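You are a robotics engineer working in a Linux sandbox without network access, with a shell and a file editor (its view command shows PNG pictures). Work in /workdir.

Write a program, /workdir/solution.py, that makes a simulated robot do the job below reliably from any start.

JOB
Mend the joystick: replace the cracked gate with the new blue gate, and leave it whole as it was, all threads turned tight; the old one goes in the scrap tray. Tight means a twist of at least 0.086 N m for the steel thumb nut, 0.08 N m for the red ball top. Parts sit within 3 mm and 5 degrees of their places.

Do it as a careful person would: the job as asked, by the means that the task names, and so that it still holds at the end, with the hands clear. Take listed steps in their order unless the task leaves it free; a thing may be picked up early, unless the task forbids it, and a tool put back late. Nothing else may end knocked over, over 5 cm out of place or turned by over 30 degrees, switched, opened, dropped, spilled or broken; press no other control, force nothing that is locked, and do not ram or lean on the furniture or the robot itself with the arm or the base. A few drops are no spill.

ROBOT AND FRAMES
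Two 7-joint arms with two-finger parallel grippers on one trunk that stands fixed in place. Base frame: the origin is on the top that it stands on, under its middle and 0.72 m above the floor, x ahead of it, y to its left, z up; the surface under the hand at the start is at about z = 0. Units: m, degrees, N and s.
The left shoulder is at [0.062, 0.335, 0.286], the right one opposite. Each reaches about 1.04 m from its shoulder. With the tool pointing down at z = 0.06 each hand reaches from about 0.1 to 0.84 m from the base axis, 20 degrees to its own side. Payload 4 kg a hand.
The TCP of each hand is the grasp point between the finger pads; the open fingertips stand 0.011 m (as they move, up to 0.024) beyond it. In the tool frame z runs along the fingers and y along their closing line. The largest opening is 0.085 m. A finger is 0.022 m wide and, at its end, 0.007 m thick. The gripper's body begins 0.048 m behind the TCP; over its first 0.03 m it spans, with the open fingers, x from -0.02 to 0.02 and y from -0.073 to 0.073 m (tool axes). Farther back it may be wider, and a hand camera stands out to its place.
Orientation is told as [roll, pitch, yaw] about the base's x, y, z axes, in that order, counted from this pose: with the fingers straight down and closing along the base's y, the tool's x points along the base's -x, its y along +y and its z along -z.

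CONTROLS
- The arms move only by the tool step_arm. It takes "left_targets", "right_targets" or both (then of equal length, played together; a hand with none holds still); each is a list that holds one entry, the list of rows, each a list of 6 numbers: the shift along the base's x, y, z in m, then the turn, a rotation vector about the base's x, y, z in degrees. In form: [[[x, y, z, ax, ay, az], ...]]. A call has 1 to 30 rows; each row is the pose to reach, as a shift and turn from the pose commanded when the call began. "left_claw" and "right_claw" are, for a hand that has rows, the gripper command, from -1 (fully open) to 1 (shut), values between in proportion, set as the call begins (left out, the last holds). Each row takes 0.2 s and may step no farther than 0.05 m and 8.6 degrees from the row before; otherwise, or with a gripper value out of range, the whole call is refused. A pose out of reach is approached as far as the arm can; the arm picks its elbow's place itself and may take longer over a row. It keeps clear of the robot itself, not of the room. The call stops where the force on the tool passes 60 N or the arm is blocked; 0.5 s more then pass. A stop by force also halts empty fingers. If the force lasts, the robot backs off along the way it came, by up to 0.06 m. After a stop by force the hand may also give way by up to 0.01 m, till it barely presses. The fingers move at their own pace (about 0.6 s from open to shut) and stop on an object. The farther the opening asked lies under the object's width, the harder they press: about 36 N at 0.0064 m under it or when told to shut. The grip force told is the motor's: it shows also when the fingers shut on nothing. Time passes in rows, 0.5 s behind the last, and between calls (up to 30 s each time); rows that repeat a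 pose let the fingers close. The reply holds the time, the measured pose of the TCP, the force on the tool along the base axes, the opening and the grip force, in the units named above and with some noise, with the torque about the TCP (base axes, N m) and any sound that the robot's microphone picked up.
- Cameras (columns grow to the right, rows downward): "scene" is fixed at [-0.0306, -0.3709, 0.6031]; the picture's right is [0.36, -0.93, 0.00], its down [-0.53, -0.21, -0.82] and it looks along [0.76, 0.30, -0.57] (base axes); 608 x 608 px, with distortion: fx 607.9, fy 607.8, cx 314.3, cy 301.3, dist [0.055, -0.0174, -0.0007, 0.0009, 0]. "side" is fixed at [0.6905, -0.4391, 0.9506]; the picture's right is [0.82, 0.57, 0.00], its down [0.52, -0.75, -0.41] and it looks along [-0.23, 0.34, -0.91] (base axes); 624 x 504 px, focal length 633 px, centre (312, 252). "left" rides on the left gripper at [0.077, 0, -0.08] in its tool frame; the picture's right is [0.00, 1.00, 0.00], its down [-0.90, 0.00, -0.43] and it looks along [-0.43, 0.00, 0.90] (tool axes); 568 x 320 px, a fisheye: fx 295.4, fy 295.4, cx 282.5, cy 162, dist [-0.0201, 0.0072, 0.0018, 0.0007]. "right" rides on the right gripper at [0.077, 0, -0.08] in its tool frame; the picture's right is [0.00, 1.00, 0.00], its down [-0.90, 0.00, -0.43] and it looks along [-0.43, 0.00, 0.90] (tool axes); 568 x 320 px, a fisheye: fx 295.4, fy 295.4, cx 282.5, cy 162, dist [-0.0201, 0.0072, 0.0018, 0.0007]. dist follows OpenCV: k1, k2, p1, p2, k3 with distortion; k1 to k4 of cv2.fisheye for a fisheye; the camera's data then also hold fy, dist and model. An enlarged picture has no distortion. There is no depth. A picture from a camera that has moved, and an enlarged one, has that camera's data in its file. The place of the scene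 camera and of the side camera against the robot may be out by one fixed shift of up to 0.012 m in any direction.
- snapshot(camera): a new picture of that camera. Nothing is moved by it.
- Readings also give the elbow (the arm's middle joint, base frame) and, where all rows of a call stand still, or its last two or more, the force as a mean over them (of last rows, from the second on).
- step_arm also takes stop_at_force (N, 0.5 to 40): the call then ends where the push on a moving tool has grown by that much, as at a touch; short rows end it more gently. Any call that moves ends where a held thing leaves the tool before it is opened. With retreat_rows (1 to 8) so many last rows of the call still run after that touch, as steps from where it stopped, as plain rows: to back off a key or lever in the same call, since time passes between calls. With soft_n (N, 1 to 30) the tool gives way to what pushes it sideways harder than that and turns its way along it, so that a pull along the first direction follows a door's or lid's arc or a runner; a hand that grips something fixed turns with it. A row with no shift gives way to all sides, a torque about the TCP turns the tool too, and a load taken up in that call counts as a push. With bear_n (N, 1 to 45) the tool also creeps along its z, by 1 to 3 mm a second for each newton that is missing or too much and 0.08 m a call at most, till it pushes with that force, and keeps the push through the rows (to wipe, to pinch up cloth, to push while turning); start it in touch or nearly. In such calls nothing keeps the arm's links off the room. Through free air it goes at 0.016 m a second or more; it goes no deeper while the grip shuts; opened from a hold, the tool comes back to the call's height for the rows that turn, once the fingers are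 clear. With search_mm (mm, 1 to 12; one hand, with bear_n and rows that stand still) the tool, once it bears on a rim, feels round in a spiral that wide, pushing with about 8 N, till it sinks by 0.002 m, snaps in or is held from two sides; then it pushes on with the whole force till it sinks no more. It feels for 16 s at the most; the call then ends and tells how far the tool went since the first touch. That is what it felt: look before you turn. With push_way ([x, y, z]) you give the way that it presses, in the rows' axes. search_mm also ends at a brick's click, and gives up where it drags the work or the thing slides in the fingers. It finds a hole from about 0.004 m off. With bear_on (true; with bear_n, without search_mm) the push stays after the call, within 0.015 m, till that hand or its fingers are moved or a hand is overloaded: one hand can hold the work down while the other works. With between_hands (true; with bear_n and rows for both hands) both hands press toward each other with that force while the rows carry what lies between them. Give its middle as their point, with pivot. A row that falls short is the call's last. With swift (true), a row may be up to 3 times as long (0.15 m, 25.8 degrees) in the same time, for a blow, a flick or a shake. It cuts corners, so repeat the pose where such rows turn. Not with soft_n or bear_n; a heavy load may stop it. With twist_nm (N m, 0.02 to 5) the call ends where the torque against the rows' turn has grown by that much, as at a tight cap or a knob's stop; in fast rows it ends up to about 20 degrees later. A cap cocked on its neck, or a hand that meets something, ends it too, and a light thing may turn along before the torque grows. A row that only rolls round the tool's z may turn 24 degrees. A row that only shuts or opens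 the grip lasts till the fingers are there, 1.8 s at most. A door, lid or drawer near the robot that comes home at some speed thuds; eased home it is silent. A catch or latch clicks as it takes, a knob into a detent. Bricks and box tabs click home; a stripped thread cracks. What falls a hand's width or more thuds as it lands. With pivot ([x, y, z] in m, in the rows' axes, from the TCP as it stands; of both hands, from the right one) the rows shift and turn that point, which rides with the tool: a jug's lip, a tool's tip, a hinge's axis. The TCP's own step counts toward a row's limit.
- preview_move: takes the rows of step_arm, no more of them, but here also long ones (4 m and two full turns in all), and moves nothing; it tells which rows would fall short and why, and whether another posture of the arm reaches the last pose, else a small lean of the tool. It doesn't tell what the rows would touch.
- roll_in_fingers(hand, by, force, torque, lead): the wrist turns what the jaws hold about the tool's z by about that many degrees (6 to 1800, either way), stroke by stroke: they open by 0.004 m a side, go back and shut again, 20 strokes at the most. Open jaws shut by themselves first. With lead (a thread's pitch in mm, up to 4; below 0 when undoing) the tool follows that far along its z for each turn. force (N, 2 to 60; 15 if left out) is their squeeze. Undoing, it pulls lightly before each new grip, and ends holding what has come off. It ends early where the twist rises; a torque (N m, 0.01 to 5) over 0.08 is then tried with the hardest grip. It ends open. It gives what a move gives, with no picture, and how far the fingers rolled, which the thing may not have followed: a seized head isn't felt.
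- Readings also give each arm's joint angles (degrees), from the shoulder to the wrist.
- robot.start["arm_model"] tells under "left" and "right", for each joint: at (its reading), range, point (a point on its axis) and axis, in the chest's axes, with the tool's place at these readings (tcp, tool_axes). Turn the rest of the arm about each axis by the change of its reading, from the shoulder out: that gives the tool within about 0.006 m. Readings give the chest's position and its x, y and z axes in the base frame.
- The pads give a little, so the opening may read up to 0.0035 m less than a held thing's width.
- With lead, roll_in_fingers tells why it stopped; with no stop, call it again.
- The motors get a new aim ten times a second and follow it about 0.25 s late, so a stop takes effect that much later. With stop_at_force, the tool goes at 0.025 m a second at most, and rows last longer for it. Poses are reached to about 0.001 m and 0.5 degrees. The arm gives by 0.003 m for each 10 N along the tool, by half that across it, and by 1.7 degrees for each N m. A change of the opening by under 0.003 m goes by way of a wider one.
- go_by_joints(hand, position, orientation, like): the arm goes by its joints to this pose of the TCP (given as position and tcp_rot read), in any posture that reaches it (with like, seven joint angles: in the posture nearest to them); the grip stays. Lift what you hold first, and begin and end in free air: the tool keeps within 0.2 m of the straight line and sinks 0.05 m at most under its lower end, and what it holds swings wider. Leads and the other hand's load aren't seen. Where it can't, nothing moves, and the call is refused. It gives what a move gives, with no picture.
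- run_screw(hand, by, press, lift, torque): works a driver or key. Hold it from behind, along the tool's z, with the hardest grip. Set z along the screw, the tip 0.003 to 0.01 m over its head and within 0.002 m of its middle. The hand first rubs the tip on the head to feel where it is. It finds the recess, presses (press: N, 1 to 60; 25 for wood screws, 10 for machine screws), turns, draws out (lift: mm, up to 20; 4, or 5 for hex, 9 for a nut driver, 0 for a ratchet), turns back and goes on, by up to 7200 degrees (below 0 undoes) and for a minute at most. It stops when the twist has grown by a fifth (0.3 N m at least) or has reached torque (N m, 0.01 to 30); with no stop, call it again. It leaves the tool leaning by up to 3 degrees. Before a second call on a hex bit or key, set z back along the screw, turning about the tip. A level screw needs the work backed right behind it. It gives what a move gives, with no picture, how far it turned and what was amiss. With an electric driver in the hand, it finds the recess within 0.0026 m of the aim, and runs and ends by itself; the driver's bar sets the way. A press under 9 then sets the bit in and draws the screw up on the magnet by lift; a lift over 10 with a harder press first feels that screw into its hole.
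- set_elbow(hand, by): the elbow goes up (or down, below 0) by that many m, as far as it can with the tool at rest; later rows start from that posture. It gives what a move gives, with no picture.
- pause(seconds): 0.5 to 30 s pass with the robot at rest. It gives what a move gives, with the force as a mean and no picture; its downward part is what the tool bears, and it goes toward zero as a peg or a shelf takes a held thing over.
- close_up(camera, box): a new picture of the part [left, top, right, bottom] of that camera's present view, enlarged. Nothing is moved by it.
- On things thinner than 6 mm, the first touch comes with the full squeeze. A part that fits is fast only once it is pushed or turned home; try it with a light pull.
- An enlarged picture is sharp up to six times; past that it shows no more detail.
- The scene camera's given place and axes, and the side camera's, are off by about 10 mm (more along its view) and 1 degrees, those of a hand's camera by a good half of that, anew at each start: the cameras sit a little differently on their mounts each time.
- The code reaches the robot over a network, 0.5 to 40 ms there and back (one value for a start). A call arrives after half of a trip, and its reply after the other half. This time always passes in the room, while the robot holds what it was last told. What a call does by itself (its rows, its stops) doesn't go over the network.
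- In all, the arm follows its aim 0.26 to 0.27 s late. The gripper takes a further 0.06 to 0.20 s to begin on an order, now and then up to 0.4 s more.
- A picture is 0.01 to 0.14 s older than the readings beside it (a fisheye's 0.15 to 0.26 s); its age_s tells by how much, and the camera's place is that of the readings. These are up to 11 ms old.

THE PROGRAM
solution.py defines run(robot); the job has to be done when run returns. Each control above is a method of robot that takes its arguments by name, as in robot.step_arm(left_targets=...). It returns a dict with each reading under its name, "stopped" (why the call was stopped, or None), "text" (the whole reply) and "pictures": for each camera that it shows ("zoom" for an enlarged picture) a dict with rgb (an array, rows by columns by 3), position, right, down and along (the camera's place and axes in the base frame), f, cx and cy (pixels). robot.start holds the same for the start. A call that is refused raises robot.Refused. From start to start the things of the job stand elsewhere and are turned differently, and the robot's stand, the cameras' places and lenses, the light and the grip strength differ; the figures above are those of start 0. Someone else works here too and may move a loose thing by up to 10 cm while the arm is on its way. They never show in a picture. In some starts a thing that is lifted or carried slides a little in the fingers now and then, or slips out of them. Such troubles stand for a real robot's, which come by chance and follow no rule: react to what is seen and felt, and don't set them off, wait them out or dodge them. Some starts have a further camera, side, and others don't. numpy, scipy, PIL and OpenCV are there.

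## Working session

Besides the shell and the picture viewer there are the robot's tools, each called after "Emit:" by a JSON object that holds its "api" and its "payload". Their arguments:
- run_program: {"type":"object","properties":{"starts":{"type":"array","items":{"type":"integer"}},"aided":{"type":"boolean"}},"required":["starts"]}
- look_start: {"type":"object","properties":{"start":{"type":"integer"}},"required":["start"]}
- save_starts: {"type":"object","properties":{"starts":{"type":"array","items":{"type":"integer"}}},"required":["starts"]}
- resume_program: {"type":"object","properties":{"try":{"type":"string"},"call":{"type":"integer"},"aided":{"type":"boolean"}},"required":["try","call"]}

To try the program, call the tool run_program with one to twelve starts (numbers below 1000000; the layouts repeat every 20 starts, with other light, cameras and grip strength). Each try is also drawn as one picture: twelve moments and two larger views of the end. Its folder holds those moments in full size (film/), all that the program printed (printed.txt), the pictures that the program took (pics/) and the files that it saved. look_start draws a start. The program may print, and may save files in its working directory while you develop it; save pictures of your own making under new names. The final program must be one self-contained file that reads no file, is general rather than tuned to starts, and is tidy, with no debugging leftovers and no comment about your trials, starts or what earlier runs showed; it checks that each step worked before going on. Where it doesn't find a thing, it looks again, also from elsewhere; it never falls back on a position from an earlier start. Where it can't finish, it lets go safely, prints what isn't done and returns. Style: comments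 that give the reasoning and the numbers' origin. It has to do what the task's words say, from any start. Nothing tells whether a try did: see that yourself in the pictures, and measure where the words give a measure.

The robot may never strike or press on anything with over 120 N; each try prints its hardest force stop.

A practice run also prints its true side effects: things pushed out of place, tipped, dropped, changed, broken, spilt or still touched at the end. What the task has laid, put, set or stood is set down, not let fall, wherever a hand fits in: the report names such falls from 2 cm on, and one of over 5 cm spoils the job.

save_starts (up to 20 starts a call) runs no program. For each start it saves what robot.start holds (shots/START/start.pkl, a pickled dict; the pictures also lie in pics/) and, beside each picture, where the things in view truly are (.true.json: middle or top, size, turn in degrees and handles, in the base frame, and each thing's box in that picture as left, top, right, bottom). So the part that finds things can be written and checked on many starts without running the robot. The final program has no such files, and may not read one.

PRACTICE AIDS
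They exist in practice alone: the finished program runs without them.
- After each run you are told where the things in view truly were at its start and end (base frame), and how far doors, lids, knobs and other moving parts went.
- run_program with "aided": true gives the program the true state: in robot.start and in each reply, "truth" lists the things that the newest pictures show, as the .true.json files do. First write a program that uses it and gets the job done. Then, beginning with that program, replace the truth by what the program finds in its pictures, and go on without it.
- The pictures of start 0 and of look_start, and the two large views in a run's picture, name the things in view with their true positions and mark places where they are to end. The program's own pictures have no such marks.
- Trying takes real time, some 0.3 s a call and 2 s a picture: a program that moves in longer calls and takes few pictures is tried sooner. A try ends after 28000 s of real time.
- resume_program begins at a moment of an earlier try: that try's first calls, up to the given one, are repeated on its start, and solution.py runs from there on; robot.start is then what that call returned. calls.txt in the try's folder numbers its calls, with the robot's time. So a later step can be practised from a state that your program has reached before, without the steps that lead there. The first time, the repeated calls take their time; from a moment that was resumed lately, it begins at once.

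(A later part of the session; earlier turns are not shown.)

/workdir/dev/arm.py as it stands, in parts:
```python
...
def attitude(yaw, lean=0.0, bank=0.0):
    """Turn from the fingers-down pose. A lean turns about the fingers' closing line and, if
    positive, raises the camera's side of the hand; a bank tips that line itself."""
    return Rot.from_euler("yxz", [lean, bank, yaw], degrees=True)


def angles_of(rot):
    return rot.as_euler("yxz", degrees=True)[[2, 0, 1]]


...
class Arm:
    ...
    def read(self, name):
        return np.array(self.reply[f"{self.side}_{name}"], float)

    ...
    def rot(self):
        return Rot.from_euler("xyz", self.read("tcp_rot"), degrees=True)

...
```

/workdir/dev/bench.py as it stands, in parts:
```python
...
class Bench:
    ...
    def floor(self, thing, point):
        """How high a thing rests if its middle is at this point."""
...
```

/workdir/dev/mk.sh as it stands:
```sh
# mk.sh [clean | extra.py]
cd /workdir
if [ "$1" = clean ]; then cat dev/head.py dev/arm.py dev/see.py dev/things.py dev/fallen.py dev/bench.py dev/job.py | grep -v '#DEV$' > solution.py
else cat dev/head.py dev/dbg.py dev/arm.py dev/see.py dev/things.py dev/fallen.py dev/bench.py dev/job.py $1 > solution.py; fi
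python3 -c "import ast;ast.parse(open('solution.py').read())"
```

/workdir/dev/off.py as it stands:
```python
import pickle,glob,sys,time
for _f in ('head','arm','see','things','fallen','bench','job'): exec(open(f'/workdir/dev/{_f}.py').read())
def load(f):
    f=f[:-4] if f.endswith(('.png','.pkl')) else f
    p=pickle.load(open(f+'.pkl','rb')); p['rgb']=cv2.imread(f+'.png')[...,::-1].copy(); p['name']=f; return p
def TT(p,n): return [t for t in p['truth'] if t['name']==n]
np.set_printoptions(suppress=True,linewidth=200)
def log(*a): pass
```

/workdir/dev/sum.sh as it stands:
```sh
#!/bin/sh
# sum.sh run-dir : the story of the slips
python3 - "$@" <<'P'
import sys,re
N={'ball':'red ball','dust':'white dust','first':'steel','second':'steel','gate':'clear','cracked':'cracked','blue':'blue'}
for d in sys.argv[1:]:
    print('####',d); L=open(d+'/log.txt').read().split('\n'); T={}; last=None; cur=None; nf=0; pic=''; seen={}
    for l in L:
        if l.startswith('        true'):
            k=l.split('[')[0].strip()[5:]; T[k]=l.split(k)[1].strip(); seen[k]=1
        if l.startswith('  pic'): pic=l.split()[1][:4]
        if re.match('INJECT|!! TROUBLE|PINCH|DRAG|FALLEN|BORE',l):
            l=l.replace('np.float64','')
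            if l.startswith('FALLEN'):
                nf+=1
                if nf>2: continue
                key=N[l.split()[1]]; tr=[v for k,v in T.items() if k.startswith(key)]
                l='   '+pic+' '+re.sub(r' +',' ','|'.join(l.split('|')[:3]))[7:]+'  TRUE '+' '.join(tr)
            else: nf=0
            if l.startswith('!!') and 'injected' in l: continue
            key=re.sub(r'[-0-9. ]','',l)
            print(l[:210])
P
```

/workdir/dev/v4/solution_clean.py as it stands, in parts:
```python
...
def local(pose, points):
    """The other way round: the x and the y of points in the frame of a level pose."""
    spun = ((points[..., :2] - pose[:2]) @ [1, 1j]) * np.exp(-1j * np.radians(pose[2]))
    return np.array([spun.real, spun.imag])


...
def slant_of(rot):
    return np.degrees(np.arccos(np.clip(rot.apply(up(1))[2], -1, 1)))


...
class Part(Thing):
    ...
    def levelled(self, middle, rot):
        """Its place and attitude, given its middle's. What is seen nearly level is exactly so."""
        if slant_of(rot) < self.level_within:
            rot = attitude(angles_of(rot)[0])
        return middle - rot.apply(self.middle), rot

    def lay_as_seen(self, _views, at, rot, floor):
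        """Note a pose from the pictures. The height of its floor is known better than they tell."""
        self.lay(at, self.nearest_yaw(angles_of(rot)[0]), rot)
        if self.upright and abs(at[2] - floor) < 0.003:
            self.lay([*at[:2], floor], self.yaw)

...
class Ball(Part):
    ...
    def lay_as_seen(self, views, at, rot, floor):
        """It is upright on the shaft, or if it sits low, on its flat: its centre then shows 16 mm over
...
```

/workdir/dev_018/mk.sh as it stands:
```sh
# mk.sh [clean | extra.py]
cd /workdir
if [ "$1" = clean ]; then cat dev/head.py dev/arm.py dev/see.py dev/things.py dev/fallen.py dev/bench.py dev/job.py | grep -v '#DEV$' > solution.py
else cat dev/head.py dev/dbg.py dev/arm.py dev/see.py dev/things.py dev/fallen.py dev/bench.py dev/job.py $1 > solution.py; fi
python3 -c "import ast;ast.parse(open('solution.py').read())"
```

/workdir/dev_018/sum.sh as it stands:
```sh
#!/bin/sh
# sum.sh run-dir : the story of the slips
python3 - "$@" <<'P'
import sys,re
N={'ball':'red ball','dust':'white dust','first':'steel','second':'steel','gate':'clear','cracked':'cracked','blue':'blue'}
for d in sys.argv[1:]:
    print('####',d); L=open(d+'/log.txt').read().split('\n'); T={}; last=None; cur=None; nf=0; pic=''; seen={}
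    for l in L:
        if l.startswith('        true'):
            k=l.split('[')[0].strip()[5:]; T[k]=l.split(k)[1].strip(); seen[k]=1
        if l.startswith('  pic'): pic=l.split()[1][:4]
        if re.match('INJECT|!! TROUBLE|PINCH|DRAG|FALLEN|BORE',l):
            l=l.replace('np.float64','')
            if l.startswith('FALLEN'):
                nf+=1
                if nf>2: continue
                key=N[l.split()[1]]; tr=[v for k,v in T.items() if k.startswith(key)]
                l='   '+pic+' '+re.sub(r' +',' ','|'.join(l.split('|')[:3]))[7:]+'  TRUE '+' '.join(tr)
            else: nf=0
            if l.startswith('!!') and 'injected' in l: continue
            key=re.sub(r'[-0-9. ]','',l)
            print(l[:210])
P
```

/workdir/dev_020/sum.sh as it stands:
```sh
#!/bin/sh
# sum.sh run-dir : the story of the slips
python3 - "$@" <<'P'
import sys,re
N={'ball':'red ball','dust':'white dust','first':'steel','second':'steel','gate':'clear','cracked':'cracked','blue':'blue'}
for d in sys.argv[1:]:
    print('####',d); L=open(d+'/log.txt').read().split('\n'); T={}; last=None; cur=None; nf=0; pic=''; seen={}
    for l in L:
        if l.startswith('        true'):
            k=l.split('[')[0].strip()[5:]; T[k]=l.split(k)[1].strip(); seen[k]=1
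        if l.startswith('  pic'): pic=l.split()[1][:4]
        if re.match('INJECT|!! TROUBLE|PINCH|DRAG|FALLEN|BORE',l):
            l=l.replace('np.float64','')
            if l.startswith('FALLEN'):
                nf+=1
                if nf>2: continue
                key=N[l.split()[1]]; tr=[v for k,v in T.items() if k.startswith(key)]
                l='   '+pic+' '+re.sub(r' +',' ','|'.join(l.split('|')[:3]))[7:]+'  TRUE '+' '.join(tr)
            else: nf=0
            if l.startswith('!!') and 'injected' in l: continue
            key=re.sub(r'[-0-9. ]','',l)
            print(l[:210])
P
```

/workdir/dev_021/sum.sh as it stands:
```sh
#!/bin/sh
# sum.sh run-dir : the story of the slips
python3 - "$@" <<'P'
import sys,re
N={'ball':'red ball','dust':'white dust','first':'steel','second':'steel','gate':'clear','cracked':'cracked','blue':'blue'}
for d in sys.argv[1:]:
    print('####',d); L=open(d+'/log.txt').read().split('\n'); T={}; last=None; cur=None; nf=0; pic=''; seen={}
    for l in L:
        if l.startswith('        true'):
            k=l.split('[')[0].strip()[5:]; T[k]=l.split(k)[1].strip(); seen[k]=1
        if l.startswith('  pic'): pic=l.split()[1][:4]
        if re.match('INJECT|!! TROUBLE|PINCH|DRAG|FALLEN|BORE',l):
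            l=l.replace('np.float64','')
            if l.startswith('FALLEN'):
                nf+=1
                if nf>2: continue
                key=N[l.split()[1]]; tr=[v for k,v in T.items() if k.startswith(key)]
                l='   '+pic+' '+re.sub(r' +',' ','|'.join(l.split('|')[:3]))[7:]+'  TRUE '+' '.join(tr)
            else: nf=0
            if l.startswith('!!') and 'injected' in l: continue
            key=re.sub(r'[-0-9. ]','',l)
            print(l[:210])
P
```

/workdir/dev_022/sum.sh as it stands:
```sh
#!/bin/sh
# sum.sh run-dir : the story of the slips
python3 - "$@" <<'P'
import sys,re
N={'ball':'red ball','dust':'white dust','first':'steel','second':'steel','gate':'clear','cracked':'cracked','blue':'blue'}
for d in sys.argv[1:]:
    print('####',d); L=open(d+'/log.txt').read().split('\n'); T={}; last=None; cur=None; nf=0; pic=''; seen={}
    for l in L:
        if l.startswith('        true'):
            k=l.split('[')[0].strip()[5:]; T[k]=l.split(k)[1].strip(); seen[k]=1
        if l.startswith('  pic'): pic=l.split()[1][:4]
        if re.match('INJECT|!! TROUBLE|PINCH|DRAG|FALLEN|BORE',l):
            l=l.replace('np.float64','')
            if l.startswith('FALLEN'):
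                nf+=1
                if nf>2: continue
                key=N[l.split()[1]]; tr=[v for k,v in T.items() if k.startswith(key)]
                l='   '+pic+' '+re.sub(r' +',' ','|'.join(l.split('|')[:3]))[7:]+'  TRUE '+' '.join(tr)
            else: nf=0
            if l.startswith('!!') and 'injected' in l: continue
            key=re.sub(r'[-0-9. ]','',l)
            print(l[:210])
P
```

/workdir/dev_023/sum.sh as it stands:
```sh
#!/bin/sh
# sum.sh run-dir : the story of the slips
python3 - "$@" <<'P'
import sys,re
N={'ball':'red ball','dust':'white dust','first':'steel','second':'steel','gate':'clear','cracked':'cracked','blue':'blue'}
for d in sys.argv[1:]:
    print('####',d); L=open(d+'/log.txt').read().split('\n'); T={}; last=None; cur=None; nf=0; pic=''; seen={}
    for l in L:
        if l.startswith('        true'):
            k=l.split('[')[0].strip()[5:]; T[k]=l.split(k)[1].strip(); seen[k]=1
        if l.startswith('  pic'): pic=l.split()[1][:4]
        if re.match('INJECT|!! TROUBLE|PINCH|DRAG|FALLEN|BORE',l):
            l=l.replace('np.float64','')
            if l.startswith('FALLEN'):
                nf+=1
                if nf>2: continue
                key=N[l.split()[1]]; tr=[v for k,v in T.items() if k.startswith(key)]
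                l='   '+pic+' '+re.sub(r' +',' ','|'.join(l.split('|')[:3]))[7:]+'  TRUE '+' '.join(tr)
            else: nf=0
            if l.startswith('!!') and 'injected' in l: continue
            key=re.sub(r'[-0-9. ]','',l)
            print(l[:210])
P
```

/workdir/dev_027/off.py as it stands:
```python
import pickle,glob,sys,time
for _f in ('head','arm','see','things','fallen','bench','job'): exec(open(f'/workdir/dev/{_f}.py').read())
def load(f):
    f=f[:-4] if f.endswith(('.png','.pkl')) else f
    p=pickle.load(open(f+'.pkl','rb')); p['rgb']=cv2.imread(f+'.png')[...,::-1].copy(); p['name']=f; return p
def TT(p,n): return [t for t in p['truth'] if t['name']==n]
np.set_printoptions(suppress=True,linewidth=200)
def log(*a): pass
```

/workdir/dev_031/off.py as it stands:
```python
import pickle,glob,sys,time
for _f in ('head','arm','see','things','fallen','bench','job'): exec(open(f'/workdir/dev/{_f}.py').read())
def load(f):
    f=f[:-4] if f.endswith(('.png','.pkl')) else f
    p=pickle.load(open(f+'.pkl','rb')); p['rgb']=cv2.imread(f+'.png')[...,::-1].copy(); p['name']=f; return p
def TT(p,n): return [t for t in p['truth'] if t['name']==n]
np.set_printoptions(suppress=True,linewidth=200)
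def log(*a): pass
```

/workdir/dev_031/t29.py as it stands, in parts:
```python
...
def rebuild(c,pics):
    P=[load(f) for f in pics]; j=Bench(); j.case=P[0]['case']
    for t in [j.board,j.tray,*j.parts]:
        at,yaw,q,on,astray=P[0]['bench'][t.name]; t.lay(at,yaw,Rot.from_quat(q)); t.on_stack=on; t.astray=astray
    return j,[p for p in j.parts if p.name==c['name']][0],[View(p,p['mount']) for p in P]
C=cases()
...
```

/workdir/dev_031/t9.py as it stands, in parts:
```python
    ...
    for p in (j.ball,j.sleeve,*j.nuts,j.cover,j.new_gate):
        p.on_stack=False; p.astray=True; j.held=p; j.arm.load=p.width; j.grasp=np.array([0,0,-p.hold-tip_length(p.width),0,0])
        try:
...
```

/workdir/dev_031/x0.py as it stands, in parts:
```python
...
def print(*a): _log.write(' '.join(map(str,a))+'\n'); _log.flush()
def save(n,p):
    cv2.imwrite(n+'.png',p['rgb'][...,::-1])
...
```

Emit:
{"api": "run_program", "payload": {"starts": [433,436,439,442], "aided": true}}

```text
start 433: the program ran to its end; ended at 898 s after 380 calls; force stops 0; side effects: none; picture: runs/034_start433/film.png
truly, at the start (base frame, m): joystick case middle [0.634, -0.185, 0.05], turned 4.0 degrees; blue gate middle [0.855, -0.122, 0.02], turned 2.0 degrees; clear gate cover middle [0.566, -0.19, 0.05], turned 4.0 degrees; white dust sleeve middle [0.566, -0.19, 0.067], turned 4.0 degrees; steel thumb nut middle [0.568, -0.23, 0.059], turned 4.0 degrees; steel thumb nut middle [0.563, -0.15, 0.059], turned 4.0 degrees; red ball top middle [0.566, -0.19, 0.099], turned 4.0 degrees; cracked gate middle [0.566, -0.19, 0.042], turned 4.0 degrees; scrap top [0.416, -0.161, 0.011], turned 2.0 degrees; leaflet middle [0.602, 0.148, 0.133], turned -18.0 degrees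; scrap tray middle [0.416, -0.161, 0.02], turned 2.0 degrees; joystick repair board middle [0.643, -0.192, 0.008], turned 2.0 degrees; orange t-shirt middle [0.181, 0.008, 0.028]
truly, at the end (base frame, m): joystick case middle [0.634, -0.186, 0.05], turned 4.0 degrees; blue gate middle [0.855, -0.123, 0.02], turned 2.0 degrees; clear gate cover middle [0.437, -0.296, 0.01], turned 3.0 degrees; white dust sleeve middle [0.533, -0.307, 0.021], turned 2.0 degrees; steel thumb nut middle [0.658, -0.302, 0.013], turned 16.0 degrees; steel thumb nut middle [0.543, -0.074, 0.013], turned -168.0 degrees; red ball top middle [0.593, -0.302, 0.023], turned 1.0 degrees; cracked gate middle [0.415, -0.16, 0.016], turned 3.0 degrees; scrap top [0.416, -0.162, 0.011], turned 2.0 degrees; joystick repair board middle [0.643, -0.192, 0.008], turned 2.0 degrees; scrap tray middle [0.416, -0.162, 0.02], turned 2.0 degrees; leaflet middle [0.602, 0.148, 0.133], turned -18.0 degrees
dropped gate cover 55
dropped gate cover -27
dropped cracked gate 52
dropped cracked gate -80
OK

start 436: the program ran to its end; ended at 1041 s after 421 calls; force stops 0; side effects: none; picture: runs/034_start436/film.png
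truly, at the start (base frame, m): joystick case middle [0.669, -0.197, 0.05], turned 8.0 degrees; blue gate middle [0.891, -0.111, 0.02], turned 6.0 degrees; clear gate cover middle [0.602, -0.206, 0.05], turned 8.0 degrees; white dust sleeve middle [0.602, -0.206, 0.067], turned 8.0 degrees; steel thumb nut middle [0.607, -0.246, 0.059], turned 8.0 degrees; steel thumb nut middle [0.596, -0.167, 0.059], turned 8.0 degrees; red ball top middle [0.602, -0.206, 0.099], turned 8.0 degrees; cracked gate middle [0.602, -0.206, 0.042], turned 8.0 degrees; scrap top [0.455, -0.175, 0.011], turned 6.0 degrees; scrap tray middle [0.455, -0.175, 0.02], turned 6.0 degrees; leaflet middle [0.691, 0.141, 0.133], turned -3.0 degrees; orange t-shirt middle [0.181, 0.008, 0.028]
truly, at the end (base frame, m): joystick case middle [0.669, -0.197, 0.05], turned 8.0 degrees; blue gate middle [0.891, -0.111, 0.02], turned 6.0 degrees; clear gate cover middle [0.478, -0.308, 0.01], turned 6.0 degrees; white dust sleeve middle [0.695, -0.311, 0.021], turned 7.0 degrees; steel thumb nut middle [0.754, -0.302, 0.013], turned 22.0 degrees; steel thumb nut middle [0.573, -0.091, 0.013], turned -158.0 degrees; red ball top middle [0.635, -0.319, 0.023], turned 12.0 degrees; cracked gate middle [0.455, -0.174, 0.016], turned -174.0 degrees; scrap top [0.456, -0.176, 0.011], turned 6.0 degrees; joystick repair board middle [0.684, -0.193, 0.008], turned 6.0 degrees; scrap tray middle [0.456, -0.176, 0.02], turned 6.0 degrees; leaflet middle [0.691, 0.141, 0.133], turned -3.0 degrees
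dropped gate cover -98
dropped gate cover -80
dropped cracked gate 88
dropped cracked gate -59
OK

start 439: the program ran to its end; ended at 1289 s after 526 calls; force stops 0; side effects: none; picture: runs/034_start439/film.png
truly, at the start (base frame, m): joystick case middle [0.636, -0.171, 0.05], turned 7.0 degrees; blue gate middle [0.845, -0.12, 0.02], turned 3.0 degrees; clear gate cover middle [0.569, -0.18, 0.05], turned 7.0 degrees; white dust sleeve middle [0.569, -0.18, 0.067], turned 7.0 degrees; steel thumb nut middle [0.574, -0.219, 0.059], turned 7.0 degrees; steel thumb nut middle [0.563, -0.14, 0.059], turned 7.0 degrees; red ball top middle [0.569, -0.18, 0.099], turned 7.0 degrees; cracked gate middle [0.569, -0.18, 0.042], turned 7.0 degrees; scrap top [0.407, -0.163, 0.011], turned 3.0 degrees; scrap tray middle [0.407, -0.163, 0.02], turned 3.0 degrees; leaflet middle [0.683, 0.121, 0.133], turned 7.0 degrees; orange t-shirt middle [0.181, 0.008, 0.028]
truly, at the end (base frame, m): joystick case middle [0.637, -0.171, 0.05], turned 7.0 degrees; blue gate middle [0.846, -0.12, 0.02], turned 3.0 degrees; clear gate cover middle [0.456, -0.321, 0.01], turned -87.0 degrees; white dust sleeve middle [0.656, -0.285, 0.021], turned 8.0 degrees; steel thumb nut middle [0.719, -0.277, 0.013], turned 21.0 degrees; steel thumb nut middle [0.509, -0.072, 0.013], turned -161.0 degrees; red ball top middle [0.595, -0.294, 0.023], turned 5.0 degrees; cracked gate middle [0.407, -0.163, 0.016], turned -177.0 degrees; scrap top [0.407, -0.163, 0.011], turned 3.0 degrees; joystick repair board middle [0.634, -0.191, 0.008], turned 3.0 degrees; scrap tray middle [0.407, -0.163, 0.02], turned 3.0 degrees; leaflet middle [0.683, 0.121, 0.133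], turned 7.0 degrees
Trouble with the first thumb nut: it slipped out of the fingers.
dropped gate cover -34
dropped gate cover -48
dropped cracked gate -94
dropped cracked gate -76
Trouble with the cracked gate: it slipped out of the fingers.
OK

start 442: the program ran to its end; ended at 966 s after 395 calls; force stops 0; side effects: none; picture: runs/034_start442/film.png
truly, at the start (base frame, m): joystick case middle [0.677, -0.193, 0.05], turned -2.0 degrees; blue gate middle [0.911, -0.137, 0.02], turned 1.0 degrees; clear gate cover middle [0.609, -0.191, 0.05], turned -2.0 degrees; white dust sleeve middle [0.609, -0.191, 0.067], turned -2.0 degrees; steel thumb nut middle [0.608, -0.231, 0.059], turned -2.0 degrees; steel thumb nut middle [0.611, -0.151, 0.059], turned -2.0 degrees; red ball top middle [0.609, -0.191, 0.099], turned -2.0 degrees; cracked gate middle [0.609, -0.191, 0.042], turned -2.0 degrees; scrap top [0.471, -0.164, 0.011], turned 1.0 degrees; leaflet middle [0.691, 0.152, 0.133], turned 15.0 degrees; orange t-shirt middle [0.231, 0.008, 0.028]; scrap tray middle [0.471, -0.164, 0.02], turned 1.0 degrees
truly, at the end (base frame, m): joystick case middle [0.677, -0.193, 0.05], turned -2.0 degrees; blue gate middle [0.911, -0.137, 0.02], turned 1.0 degrees; clear gate cover middle [0.473, -0.297, 0.01], turned 1.0 degrees; white dust sleeve middle [0.653, -0.31, 0.021], turned 1.0 degrees; steel thumb nut middle [0.714, -0.309, 0.013], turned 17.0 degrees; steel thumb nut middle [0.623, -0.075, 0.013], turned -163.0 degrees; red ball top middle [0.589, -0.307, 0.023], turned -5.0 degrees; cracked gate middle [0.472, -0.164, 0.016], turned 1.0 degrees; scrap top [0.472, -0.165, 0.011], turned 1.0 degrees; scrap tray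 middle [0.472, -0.165, 0.02], turned 1.0 degrees; joystick repair board middle [0.697, -0.201, 0.008], turned 1.0 degrees; leaflet middle [0.691, 0.152, 0.133], turned 15.0 degrees
dropped gate cover -35
dropped gate cover 63
dropped cracked gate -28
dropped cracked gate -41
OK
```

```bash
cd /workdir; sh dev/sum.sh runs/034_start*; grep -h "g=2[0-9]\|g=3[0-9]" runs/034_*/log.txt | grep -c FORCE
```

```text
#### runs/034_start433
INJECT gate cover [0. 0.] 55
   p025 gate cover [ 567. -190. 104.] | 0.70 [ 567. -191. 53.9] t0 1 | 0.70 [ 567. -191. 53.9] t0 1   TRUE [0.566, -0.19, 0.054] 59.0 0
INJECT gate cover [-1. -2.] -27
   p030 gate cover [ 565. -192. 104.] | 0.70 [ 565.4 -192. 65. ] t0 1 | 0.70 [ 565.4 -192. 65. ] t0 1   TRUE [0.565, -0.192, 0.065] -22.0 0
INJECT cracked gate [-3.  2.] 52
   p037 cracked gate [ 563. -189. 104.] | 0.86 [ 563.1 -189.9 56.5] t0 1 | 0.87 [ 563.1 -189.9 56.4] t0 1   TRUE [0.563, -0.19, 0.056] 56.0 0
INJECT cracked gate [3. 3.] -80
   p043 cracked gate [ 569. -187. 104.] | 0.88 [ 569.6 -187.6 50. ] t8 1 | 0.88 [ 569.5 -187.6 50.1] t8 1   TRUE [0.569, -0.187, 0.049] -77.0 8
PINCH cracked gate [ 544.7 -192.7   65.1] [-168.    0.    1.] -8 0.054
   p046 cracked gate [ 438. -296. 13.] | 0.90 [ 438.1 -296.7 19. ] t0 1 | 0.90 [ 438.1 -296.7 19. ] t0 1   TRUE [0.438, -0.296, 0.018] 3.0 0
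#### runs/034_start436
INJECT gate cover [-1. -2.] -98
   p025 gate cover [ 601. -209. 104.] | 0.66 [ 601.4 -209.3 55.4] t0 1 | 0.66 [ 601.4 -209.3 55.4] t0 1   TRUE [0.601, -0.209, 0.054] -88.0 0
PINCH gate cover [ 622.4 -208.5   72.9] [-178.    0.    0.] 0 0.058
   p028 gate cover [ 479. -308. 7.] | 0.77 [ 478.4 -310.1 9. ] t0 1 | 0.77 [ 478.4 -310.1 9. ] t0 1   TRUE [0.479, -0.309, 0.01] 6.0 0
INJECT gate cover [0. 1.] -80
   p033 gate cover [ 602. -206. 105.] | 0.64 [ 602.4 -205.8 55.1] t0 1 | 0.64 [ 602.4 -205.8 55.1] t0 1   TRUE [0.602, -0.205, 0.054] -71.0 0
PINCH gate cover [ 625.  -197.7   72.7] [-160.    0.    0.] 0 0.058
   p036 gate cover [ 474. -309. 7.] | 0.75 [ 473.7 -309.2 11.5] t0 1 | 0.75 [ 473.7 -309.2 11.5] t0 1   TRUE [0.474, -0.309, 0.01] 6.0 0
INJECT cracked gate [ 0. -6.] 88
   p043 cracked gate [ 603. -213. 104.] | 0.84 [ 601.9 -204.9 43.2] t0 1 | 0.85 [ 601.9 -205. 43. ] t0 1   TRUE [0.602, -0.205, 0.042] 94.0 0
PINCH cracked gate [ 622.8 -203.3   59.2] [-176.    0.    0.] 0 0.054
   p046 cracked gate [ 479. -308. 13.] | 0.89 [ 478.8 -308.6 19.3] t0 1 | 0.88 [ 478.7 -308.7 19.7] t0 1   TRUE [0.479, -0.308, 0.018] -174.0 0
INJECT cracked gate [ 1. -0.] -59
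   p052 cracked gate [ 603. -207. 104.] | 0.84 [ 602.4 -206.5 57.1] t0 1 | 0.84 [ 602.4 -206.5 57.1] t0 1   TRUE [0.603, -0.206, 0.056] 130.0 0
#### runs/034_start439
!! TROUBLE first thumb nut it slipped out of the fingers
   p021 first thumb nut [ 602. -229. 72.] | 0.88 [ 587.6 -219.2 59. ] t0 1 | 0.88 [ 587.7 -219.2 59. ] t0 1   TRUE [0.587, -0.219, 0.059] 97.0 0 [0.564, -0.14, 0.059] 7.0 0
PINCH first thumb nut [ 587.6 -219.2   78.8] [-15.   0.   0.] 0 0.0197
   p024 first thumb nut [ 719. -277. 7.] | 0.90 [ 719.9 -277.1 14.1] t0 1 | 0.90 [ 720.1 -277.3 14.3] t0 1   TRUE [0.719, -0.277, 0.013] 21.0 0 [0.564, -0.14, 0.059] 7.0 0
INJECT gate cover [1. 1.] -34
   p033 gate cover [ 570. -178. 104.] | 0.64 [ 570.7 -178. 65.4] t13 1 | 0.64 [ 570.7 -178. 65.4] t13 1   TRUE [0.571, -0.178, 0.065] -27.0 12
PINCH gate cover [ 578.6 -169.9   82.6] [-117.    0.  -11.] 7 0.058
   p036 gate cover [ 458. -321. 7.] | 0.79 [ 458.2 -321.1 12. ] t0 1 | 0.79 [ 458.2 -321.1 11.9] t0 1   TRUE [0.458, -0.321, 0.01] -87.0 0
INJECT gate cover [-3.  3.] -48
   p041 gate cover [ 566. -177. 104.] | 0.68 [ 567.5 -178.5 58.5] t15 1 | 0.68 [ 567.5 -178.5 58.5] t15 1   TRUE [0.567, -0.178, 0.058] -40.0 13
PINCH gate cover [ 564.  -189.7   75.5] [-129.    0.  -14.] -3 0.058
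   p044 gate cover [ 456. -321. 7.] | 0.74 [ 456.7 -320.9 11.2] t0 1 | 0.74 [ 456.8 -321. 11.2] t0 1   TRUE [0.456, -0.321, 0.01] -87.0 0
INJECT cracked gate [ 1. -1.] -94
   p051 cracked gate [ 570. -180. 104.] | 0.84 [ 568.7 -179.3 43. ] t0 1 | 0.84 [ 568.7 -179.3 43.2] t0 1   TRUE [0.568, -0.179, 0.042] -84.0 0
PINCH cracked gate [ 586.6 -177.3   59.2] [-174.    0.    0.] 0 0.054
   p054 cracked gate [ 457. -320. 13.] | 0.89 [ 456.8 -320.1 19.7] t0 1 | 0.90 [ 456.8 -320.2 19.2] t0 1   TRUE [0.456, -0.32, 0.018] -87.0 0
INJECT cracked gate [ 1. -5.] -76
   p060 cracked gate [ 572. -185. 104.] | 0.82 [ 571.8 -184.6 57.4] t0 1 | 0.82 [ 571.9 -184.6 57.4] t0 1   TRUE [0.572, -0.184, 0.056] -68.0 0
PINCH cracked gate [ 577.4 -182.3   74.6] [-158.    0.    0.] 0 0.054
   p063 cracked gate [ 456. -320. 13.] | 0.89 [ 456.3 -320.4 19. ] t0 1 | 0.89 [ 456.3 -320.4 18.9] t0 1   TRUE [0.456, -0.32, 0.018] -87.0 0
!! TROUBLE cracked gate it slipped out of the fingers
   p069 cracked gate [ 439. -265. 44.] | 0.90 [ 446.1 -286.3 28.6] t11 1 | 0.90 [ 446.1 -286.3 28.6] t11 1   TRUE [0.446, -0.286, 0.027] -162.0 10
PINCH cracked gate [ 448.9 -296.3   45.8] [-72.   0.   1.] -11 0.054
   p072 cracked gate [ 457. -320. 13.] | 0.87 [ 456.3 -320.9 20.3] t0 1 | 0.87 [ 456.8 -321. 19.9] t0 1   TRUE [0.456, -0.321, 0.018] 93.0 0
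#### runs/034_start442
INJECT gate cover [-0.  0.] -35
   p025 gate cover [ 609. -191. 104.] | 0.67 [ 609.6 -191.5 65.1] t0 1 | 0.66 [ 609.6 -191.4 65.1] t0 1   TRUE [0.61, -0.191, 0.065] -36.0 0
INJECT gate cover [-2.  2.] 63
   p030 gate cover [ 607. -190. 103.] | 0.73 [ 606.7 -190.1 53.9] t0 1 | 0.73 [ 606.7 -190.1 53.9] t0 1   TRUE [0.607, -0.19, 0.054] 64.0 0
PINCH gate cover [ 609.4 -191.4   71.5] [-26.   0.   0.] 0 0.058
   p033 gate cover [ 474. -298. 7.] | 0.81 [ 473.5 -299. 10.6] t0 1 | 0.81 [ 473.5 -299. 10.6] t0 1   TRUE [0.474, -0.298, 0.01] 1.0 0
INJECT cracked gate [1. 3.] -28
   p040 cracked gate [ 611. -189. 105.] | 0.80 [ 613.5 -189.1 67.2] t27 1 | 0.80 [ 613.5 -189.1 67.2] t27 1   TRUE [0.614, -0.188, 0.066] -31.0 26
PINCH cracked gate [ 624.8 -184.    83. ] [-122.    0.  -24.] 14 0.054
   p043 cracked gate [ 474. -298. 13.] | 0.90 [ 473. -297.3 18.9] t0 1 | 0.90 [ 473. -297.3 18.9] t0 1   TRUE [0.474, -0.297, 0.018] 1.0 0
INJECT cracked gate [-1.  2.] -41
   p049 cracked gate [ 608. -190. 105.] | 0.86 [ 608.6 -190. 68. ] t0 1 | 0.86 [ 608.6 -190. 68. ] t0 1   TRUE [0.609, -0.19, 0.067] -44.0 0
108
```

```bash
cd /workdir; sed -i 's/-p.hold-tip_length(p.width),0,0\])/-p.hold-tip_length(p.width),0,0,0])/' dev/t9.py; (python3 dev/t9.py > /tmp/t9.txt 2>&1 &) ; python3 dev/t30.py | cut -c1-200; sleep 20; cat /tmp/t9.txt | cut -c1-240
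```

```text
0 260 t31 z31 [ 34. 120.] ([34.0, 104.0], 64, [-89.0, 15.0, 0.0], 46, 0.058)  0.7s
2 260 t46 z48 [ 18. -87.] ([18.0, -105.0], 59, [-89.0, 30.0, -1.0], -17, 0.058)  0.0s
4 260 t42 z66 [ 28. -11.] ([4.0, -18.0], 99, [-80.0, 0.0, 24.0], 12, 0.006) spot [  11. -151.] [-85.  12.  18.] tcpz 0.071 slant 72 top 0.138 reach 1.00 n19 3.8s
6 262 t27 z78 [  3. -34.] ([4.0, -49.0], 93, [-90.0, 15.0, -1.0], -13, 0.058)  0.2s
7 262 t40 z58 [-27.   7.] ([-4.0, 19.0], 89, [-91.0, 0.0, -25.0], -1, 0.006) spot [-131. -112.] [-89.  -1. -18.] tcpz 0.071 slant 72 top 0.140 reach 1.00 n30 20.7s
9 263 t43 z79 [11. 17.] ([-1.0, 25.0], 97, [-141.0, -25.0, 38.0], -1, 0.058)  0.2s
10 263 t61 z74 [ 5. 21.] ([15.0, 9.0], 110, [-146.0, 0.0, -14.0], 0, 0.006) spot [ 14. 151.] [ 90.  -0. -18.] tcpz 0.072 slant 72 top 0.162 reach 1.00 n20 17.6s
15 267 t42 z60 [-28.   2.] ([-5.0, 18.0], 92, [-99.0, 0.0, -24.0], 1, 0.006) spot [-130. -122.] [183.   1. -18.] tcpz 0.071 slant 72 top 0.140 reach 1.00 n31 7.2s
17 267 t30 z81 [27.  3.] ([37.0, 3.0], 99, [174.0, 0.0, -1.0], 31, 0.058)  0.0s
22 270 t43 z67 [-27.  19.] ([-4.0, 18.0], 98, [-59.0, 0.0, -23.0], -13, 0.006) spot [  8. 152.] [102. -13. -18.] tcpz 0.071 slant 72 top 0.140 reach 1.00 n45 18.5s
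23 270 t42 z66 [-28.  17.] ([-5.0, 19.0], 98, [-60.0, 0.0, -24.0], -12, 0.006) spot [  8. 152.] [102. -12. -18.] tcpz 0.071 slant 72 top 0.138 reach 1.00 n43 14.7s
24 270 t42 z66 [-28.  12.] ([-5.0, 17.0], 98, [-60.0, 0.0, -24.0], -12, 0.006) spot [  9. 153.] [102. -12. -18.] tcpz 0.071 slant 72 top 0.138 reach 1.00 n43 18.9s
25 270 t42 z65 [-28.   8.] ([-5.0, 19.0], 98, [-60.0, 0.0, -24.0], -12, 0.006) spot [  9. 153.] [102. -12. -18.] tcpz 0.071 slant 72 top 0.138 reach 1.00 n43 24.1s
29 272 t37 z43 [-13.  98.] ([-13.0, 108.0], 61, [-63.0, 0.0, 0.0], 37, 0.058)  0.2s
30 272 t55 z75 [ 4. 19.] ([18.0, 4.0], 110, [-141.0, 0.0, -17.0], 4, 0.006) spot [  0. 158.] [100.   4. -18.] tcpz 0.072 slant 72 top 0.150 reach 1.00 n33 22.2s
32 272 t33 z41 [  3. 104.] ([4.0, 118.0], 55, [-64.0, -15.0, -1.0], 18, 0.058)  0.2s
33 272 t43 z60 [28. -5.] ([5.0, -17.0], 92, [-62.0, 0.0, 23.0], 1, 0.006) spot [ -0. 158.] [100.   1.  18.] tcpz 0.071 slant 72 top 0.152 reach 1.00 n47 8.7s
34 272 t23 z55 [54. -5.] None  44.4s
40 315 t42 z59 [27. -3.] ([4.0, -18.0], 91, [-79.0, 0.0, 24.0], 1, 0.006) spot [-13. 144.] [95.  1. 18.] tcpz 0.071 slant 72 top 0.167 reach 1.00 n29 6.4s
41 315 t33 z55 [53. -3.] None  31.4s
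43 318 t55 z75 [  4. -17.] ([19.0, 2.0], 111, [179.0, 0.0, 17.0], -4, 0.006) spot [ 14. 146.] [92. -4. 18.] tcpz 0.072 slant 72 top 0.153 reach 1.00 n49 2.9s
45 318 t42 z59 [-28.  -8.] ([-5.0, -17.0], 90, [-97.0, 0.0, -24.0], 1, 0.006) spot [ 14. 146.] [ 92.   1. -18.] tcpz 0.071 slant 72 top 0.140 reach 1.00 n43 14.6s
47 318 t23 z64 [4. 3.] ([14.0, 10.0], 81, [-119.0, 0.0, -22.0], 8, 0.058)  0.0s
```

```bash
cd /workdir; cat /tmp/t9.txt | cut -c1-240; cat > dev/t35.py <<'E'
__name__='x'; exec(open('dev/t29.py').read())
from PIL import Image
im=Image.new('RGB',(1680,1120))
for r,i in enumerate((34,41)):
    c=C[i]; R=Rot.from_quat(c['r']); R=R if slant_of(R)<90 else R*attitude(0,180)
    j,part,views=rebuild(c,c['high'][:1]); at,rot=part.levelled(c['m'],R); part.lay_as_seen(views,at,rot,j.floor(part,at)); part.on_stack=False
    print(i,c['t'],j.case,np.round(angles_of(attitude(-j.case[2])*rot)))
    K=at+rot.apply([[x,y,0] for x in (-.029,.029) for y in (-.053,.053)]); print(np.round(np.c_[local(j.case,K).T,K[:,2]]*1000))
    for k,f in enumerate(c['high']): im.paste(Image.open(f).resize((560,560)),(560*k,560*r))
im.save('dev/m.png')
E
python3 dev/t35.py
```

```text
 0 blue [] far 1 vp 9 8 |  20 -160  -70   0 c -96 g11 v12 |  12   40  -70   0 c 104 g6 v11 |  13 -150 -120   0 c -82 g11 v12 |  14   40 -120   0 c 107 g11 v11 |  15  -55 -100   0 c  11 g2 v11 |  14 -240  -95   0 c-174 g2 v6 13.5s
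 1 blue [] far 1 vp 8 7 |  14 -160  -65   0 c-122 g11 v8 |  15 -110 -110   0 c -78 g11 v12 |  15   80  -85   0 c 113 g9 v11 |  12 -170 -115   0 c-138 g11 v8 |   3  -15 -120   0 c  15 g2 v12 |  13 -245  -90   0 c-210 g2 v6 15.9s
 2 blue [] far 1 vp 8 12 |  13 -105 -105   0 c -11 g6 v12 |  13  -45 -105   0 c  49 g6 v13 |  12   15 -110   0 c 109 g6 v11 |  13  -65  125 180 c  17 g3 v12 |  13 -225  -95   0 c-131 g2 v8 |  16 -225  -95   0 c-131 g2 v8 19.1s
 3 blue [] far 1 vp 9 8 |  14 -190  -70   0 c-122 g11 v8 |  13 -175 -120   0 c-112 g11 v8 |  12 -235 -120   0 c-171 g11 v6 |  15   25   85   0 c 105 g7 v13 |  14  -70  110 180 c  13 g1 v11 |  17  -70  110 180 c  13 g2 v12 14.8s
 4 blue [] far 1 vp 9 8 |  12  -80 -105   0 c  -8 g6 v12 |  13  -20 -105   0 c  52 g6 v12 |  12   40 -110   0 c 112 g6 v13 |  13  -40  125 180 c  20 g3 v12 |  11 -200  -95   0 c-128 g2 v8 |  13 -200  -95   0 c-128 g2 v8 10.3s
 5 blue [] far 1 vp 8 8 |  15   25  -80   0 c 102 g6 v13 |  36 -175  -90   0 c -98 g11 v8 |  12   90  -80   0 c 166 g6 v10 |  13   75 -125   0 c 154 g11 v10 |  12  -80 -105   0 c  -2 g2 v12 |  13 -255  -95   0 c-177 g2 v6 16.7s
 6 blue [] far 1 vp 8 8 |  12   30  -70   0 c 107 g2 v13 |  31 -175  -95   0 c -99 g11 v10 |  13   15 -120   0 c  90 g11 v13 |  12   90 -100   0 c 166 g11 v10 |  15  -80 -110   0 c  -4 g2 v12 |  12 -255  -95   0 c-179 g2 v6 14.6s
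 7 blue [] far 1 vp 8 7 |  12   25   90   0 c  57 g4 v13 |  13   85   80   0 c 118 g10 v10 |  11 -105 -125   0 c -30 g6 v12 |  15  -45  105 180 c -15 g11 v12 |  16 -205 -110 270 c-131 g1 v6 |  18 -205 -110 270 c-131 g1 v6 17.8s
 8 blue [] far 1 vp 8 7 |  14   30  -65   0 c 104 g4 v13 |  36 -170  -90   0 c -97 g11 v8 |  13   20 -115   0 c  93 g11 v12 |  15   95  -65   0 c 169 g6 v11 |  14  -75 -100   0 c  -2 g2 v12 |  12 -250  -95   0 c-177 g2 v6 21.2s
 9 blue [] far 1 vp 9 8 |  14   35  -85   0 c 103 g2 v13 |  14 -165  -85   0 c -97 g11 v8 |  12 -225  -85   0 c-157 g11 v7 |  14  100  -85   0 c 168 g6 v10 |  16  -70 -120   0 c  -2 g2 v12 |  19  -70 -120   0 c  -2 g2 v12 24.4s
10 blue [] far 1 vp 8 8 |  13 -170  -65   0 c-123 g11 v12 |  12 -150 -115   0 c-111 g11 v12 |  12 -210 -115   0 c-171 g10 v8 |  13   35   90   0 c 103 g8 v11 |  12  -60  110 180 c  13 g1 v12 |   2 -270  -90   0 c-226 g2 v6 21.5s
11 blue [] far 1 vp 8 8 |  12  -30 -105   0 c  16 g4 v12 |  13  -90 -110   0 c -45 g7 v12 |  12   35 -100   0 c  81 g6 v11 |  13  -70  125 180 c  -8 g3 v12 |  16 -185 -115 270 c-140 g1 v10 |  19 -185 -115 270 c-140 g1 v10 23.5s
12 blue [] far 1 vp 9 8 |  12 -170  -65   0 c-123 g11 v12 |  13 -145 -115   0 c-115 g11 v12 |  12   50 -125   0 c  68 g11 v11 |  12 -205 -115   0 c-172 g11 v8 |  12 -100  120 180 c   1 g1 v11 |   7 -270  -90   0 c-226 g2 v6 24.4s
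13 blue [] far 1 vp 9 8 |  12  -45 -110   0 c  27 g2 v12 |  13 -105 -115   0 c -33 g7 v12 |  15   20 -110   0 c  92 g6 v13 |  12 -100  115 180 c -20 g3 v12 |  15 -210 -100 270 c-137 g1 v7 |  17 -210 -100 270 c-137 g1 v7 13.2s
14 blue [] far 1 vp 9 8 |  13  -65   90   0 c -35 g4 v12 |  15 -145   55   0 c-113 g11 v12 |  12 -155 -115   0 c-111 g11 v10 |  13   70   80   0 c 100 g6 v10 |  15 -175  -30   0 c-137 g2 v8 |  12 -225   85   0 c-195 g2 v8 10.2s
15 blue [] far 1 vp 9 8 |  12 -110   90   0 c -55 g4 v12 |  12  100 -120   0 c 131 g6 v10 |  13 -270  -60   0 c-230 g11 v6 |  13  -45  100 180 c  10 g9 v12 |  15 -175  -95   0 c-139 g2 v8 |  18 -175  -95   0 c-139 g2 v8 3.7s
16 blue [] far 1 vp 8 8 |  12 -100 -120   0 c -21 g4 v12 |  13  -40 -120   0 c  39 g7 v13 |  12   20 -115   0 c  99 g6 v11 |  14 -105  110 180 c -18 g6 v12 |  14 -220  -95   0 c-140 g2 v8 |  17 -220  -95   0 c-140 g2 v8 3.4s
17 blue [] far 1 vp 9 8 |  13 -160  -60   0 c-123 g11 v12 |  13 -140 -110   0 c-114 g11 v12 |  13   55 -125   0 c  74 g8 v11 |  12 -200 -110   0 c-173 g11 v8 |   7  -85  120 180 c -12 g1 v12 |  12 -270  -95   0 c-238 g2 v6 3.6s
18 blue [] far 1 vp 8 7 |  13   15   90   0 c  53 g4 v13 |  13   75   80   0 c 114 g10 v10 |  15  -65  105 180 c -28 g11 v12 |  13 -120  110 180 c -83 g11 v12 |  13 -205 -110 270 c-129 g1 v7 |  16 -205 -110 270 c-129 g1 v7 3.7s
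19 blue [] far 1 vp 9 8 |  13  -45 -100   0 c  11 g4 v12 |  13   15  -95   0 c  71 g7 v13 |  12   75  -90   0 c 132 g6 v11 |  12 -130  125 180 c -58 g3 v11 |   6 -185 -120 270 c-130 g1 v8 |  10 -185 -120 270 c-130 g1 v8 3.8s
34 {'name': 'clear gate cover', 'centre': [0.65, -0.178, 0.055], 'size': [0.058, 0.106, 0.006], 'yaw': 28.0, 'tilt': 23, 'foot_top_z': [0.041, 0.069]} [ 0.59964978 -0.19846876 27.57897075] [ -0. -24.   0.]
[[ 28. -58.  41.]
 [ 29.  48.  42.]
 [ 82. -58.  65.]
 [ 82.  48.  65.]]
41 {'name': 'clear gate cover', 'centre': [0.65, -0.196, 0.055], 'size': [0.058, 0.106, 0.006], 'yaw': -170.0, 'tilt': 148, 'foot_top_z': [0.037, 0.073]} [ 0.59806754 -0.20324321 10.08878645] [ -0. -33.   0.]
[[ 30. -56.  37.]
 [ 30.  50.  37.]
 [ 79. -56.  69.]
 [ 79.  50.  69.]]
```

View /workdir/dev/m.png

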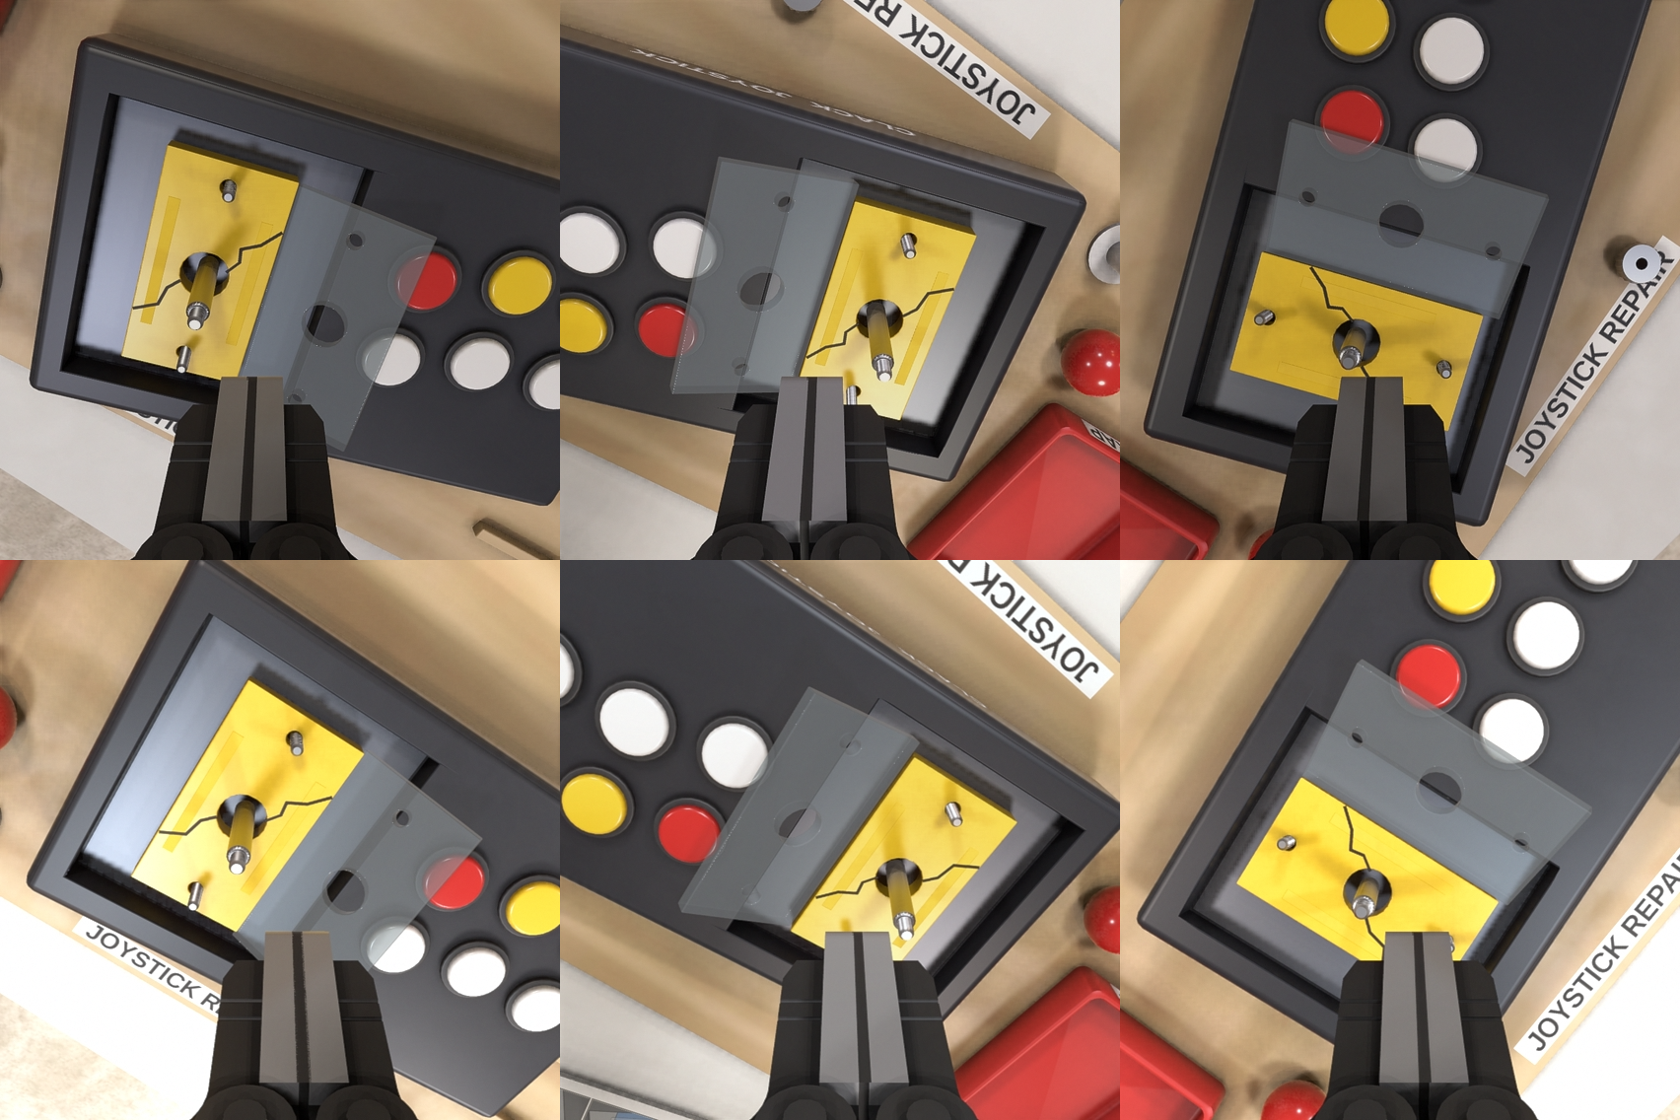

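```bash
cd /workdir; sh dev/mk.sh clean; python3 dev/unused.py; awk 'length>108{print FILENAME":"FNR": "length}' solution.py; grep -n "DEV\|log(\|trace(\|truth\|open(" solution.py | grep -v is_open; diff dev/v4/solution_clean.py solution.py; mkdir -p dev/v5; cp solution.py dev/v5/solution_clean.py; cp dev/{head,arm,see,things,fallen,bench,job}.py dev/v5/; ls runs | sed 's/.*start//' | sort -n | uniq | tail -8; pgrep -fa "dev/t"
```

```text
unused run 2025
884:    first, second = gaussian_filter(np.log(images + 30), 1, axes=(1, 2))
111c111,112
<     """Points all over the hand, counted from the TCP in the fingers-down pose."""
---
>     """Points all over the hand, counted from the TCP in the fingers-down pose. On the pads they
>     are so close that no stud fits between them."""
113c114
<     boxes = [((-0.011, pads, tips), (0.011, pads + 0.008, tips + 0.022), 0.008),  # pads
---
>     boxes = [((-0.011, pads, tips), (0.011, pads + 0.008, tips + 0.022), 0.0042),  # pads
1195c1196
<     def is_open(self, part, tcp, angles, _tilt, width):
---
>     def is_open(self, part, tcp, angles, _tilt, width, margin=0.001):
1197c1198
<         return self.grip_fits(part, tcp, angles, width) and not any(
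---
>         return self.grip_fits(part, tcp, angles, width, margin) and not any(
1214,1215c1215,1218
<         """The best pinch that there is room for, or None."""
<         return next((grip for grip in pinches(part, self.case[2]) if self.is_open(part, *grip)), None)
---
>         """The best pinch that there is room for, or None. After a miss, the roomy ones come first."""
>         margins = (0.003, 0.002, 0.001) if part.failed_grips else (0.001,)
>         return next((grip for margin, grip in itertools.product(margins, pinches(part, self.case[2]))
>                      if self.is_open(part, *grip, margin)), None)
411
412
413
414
433
436
439
442
```

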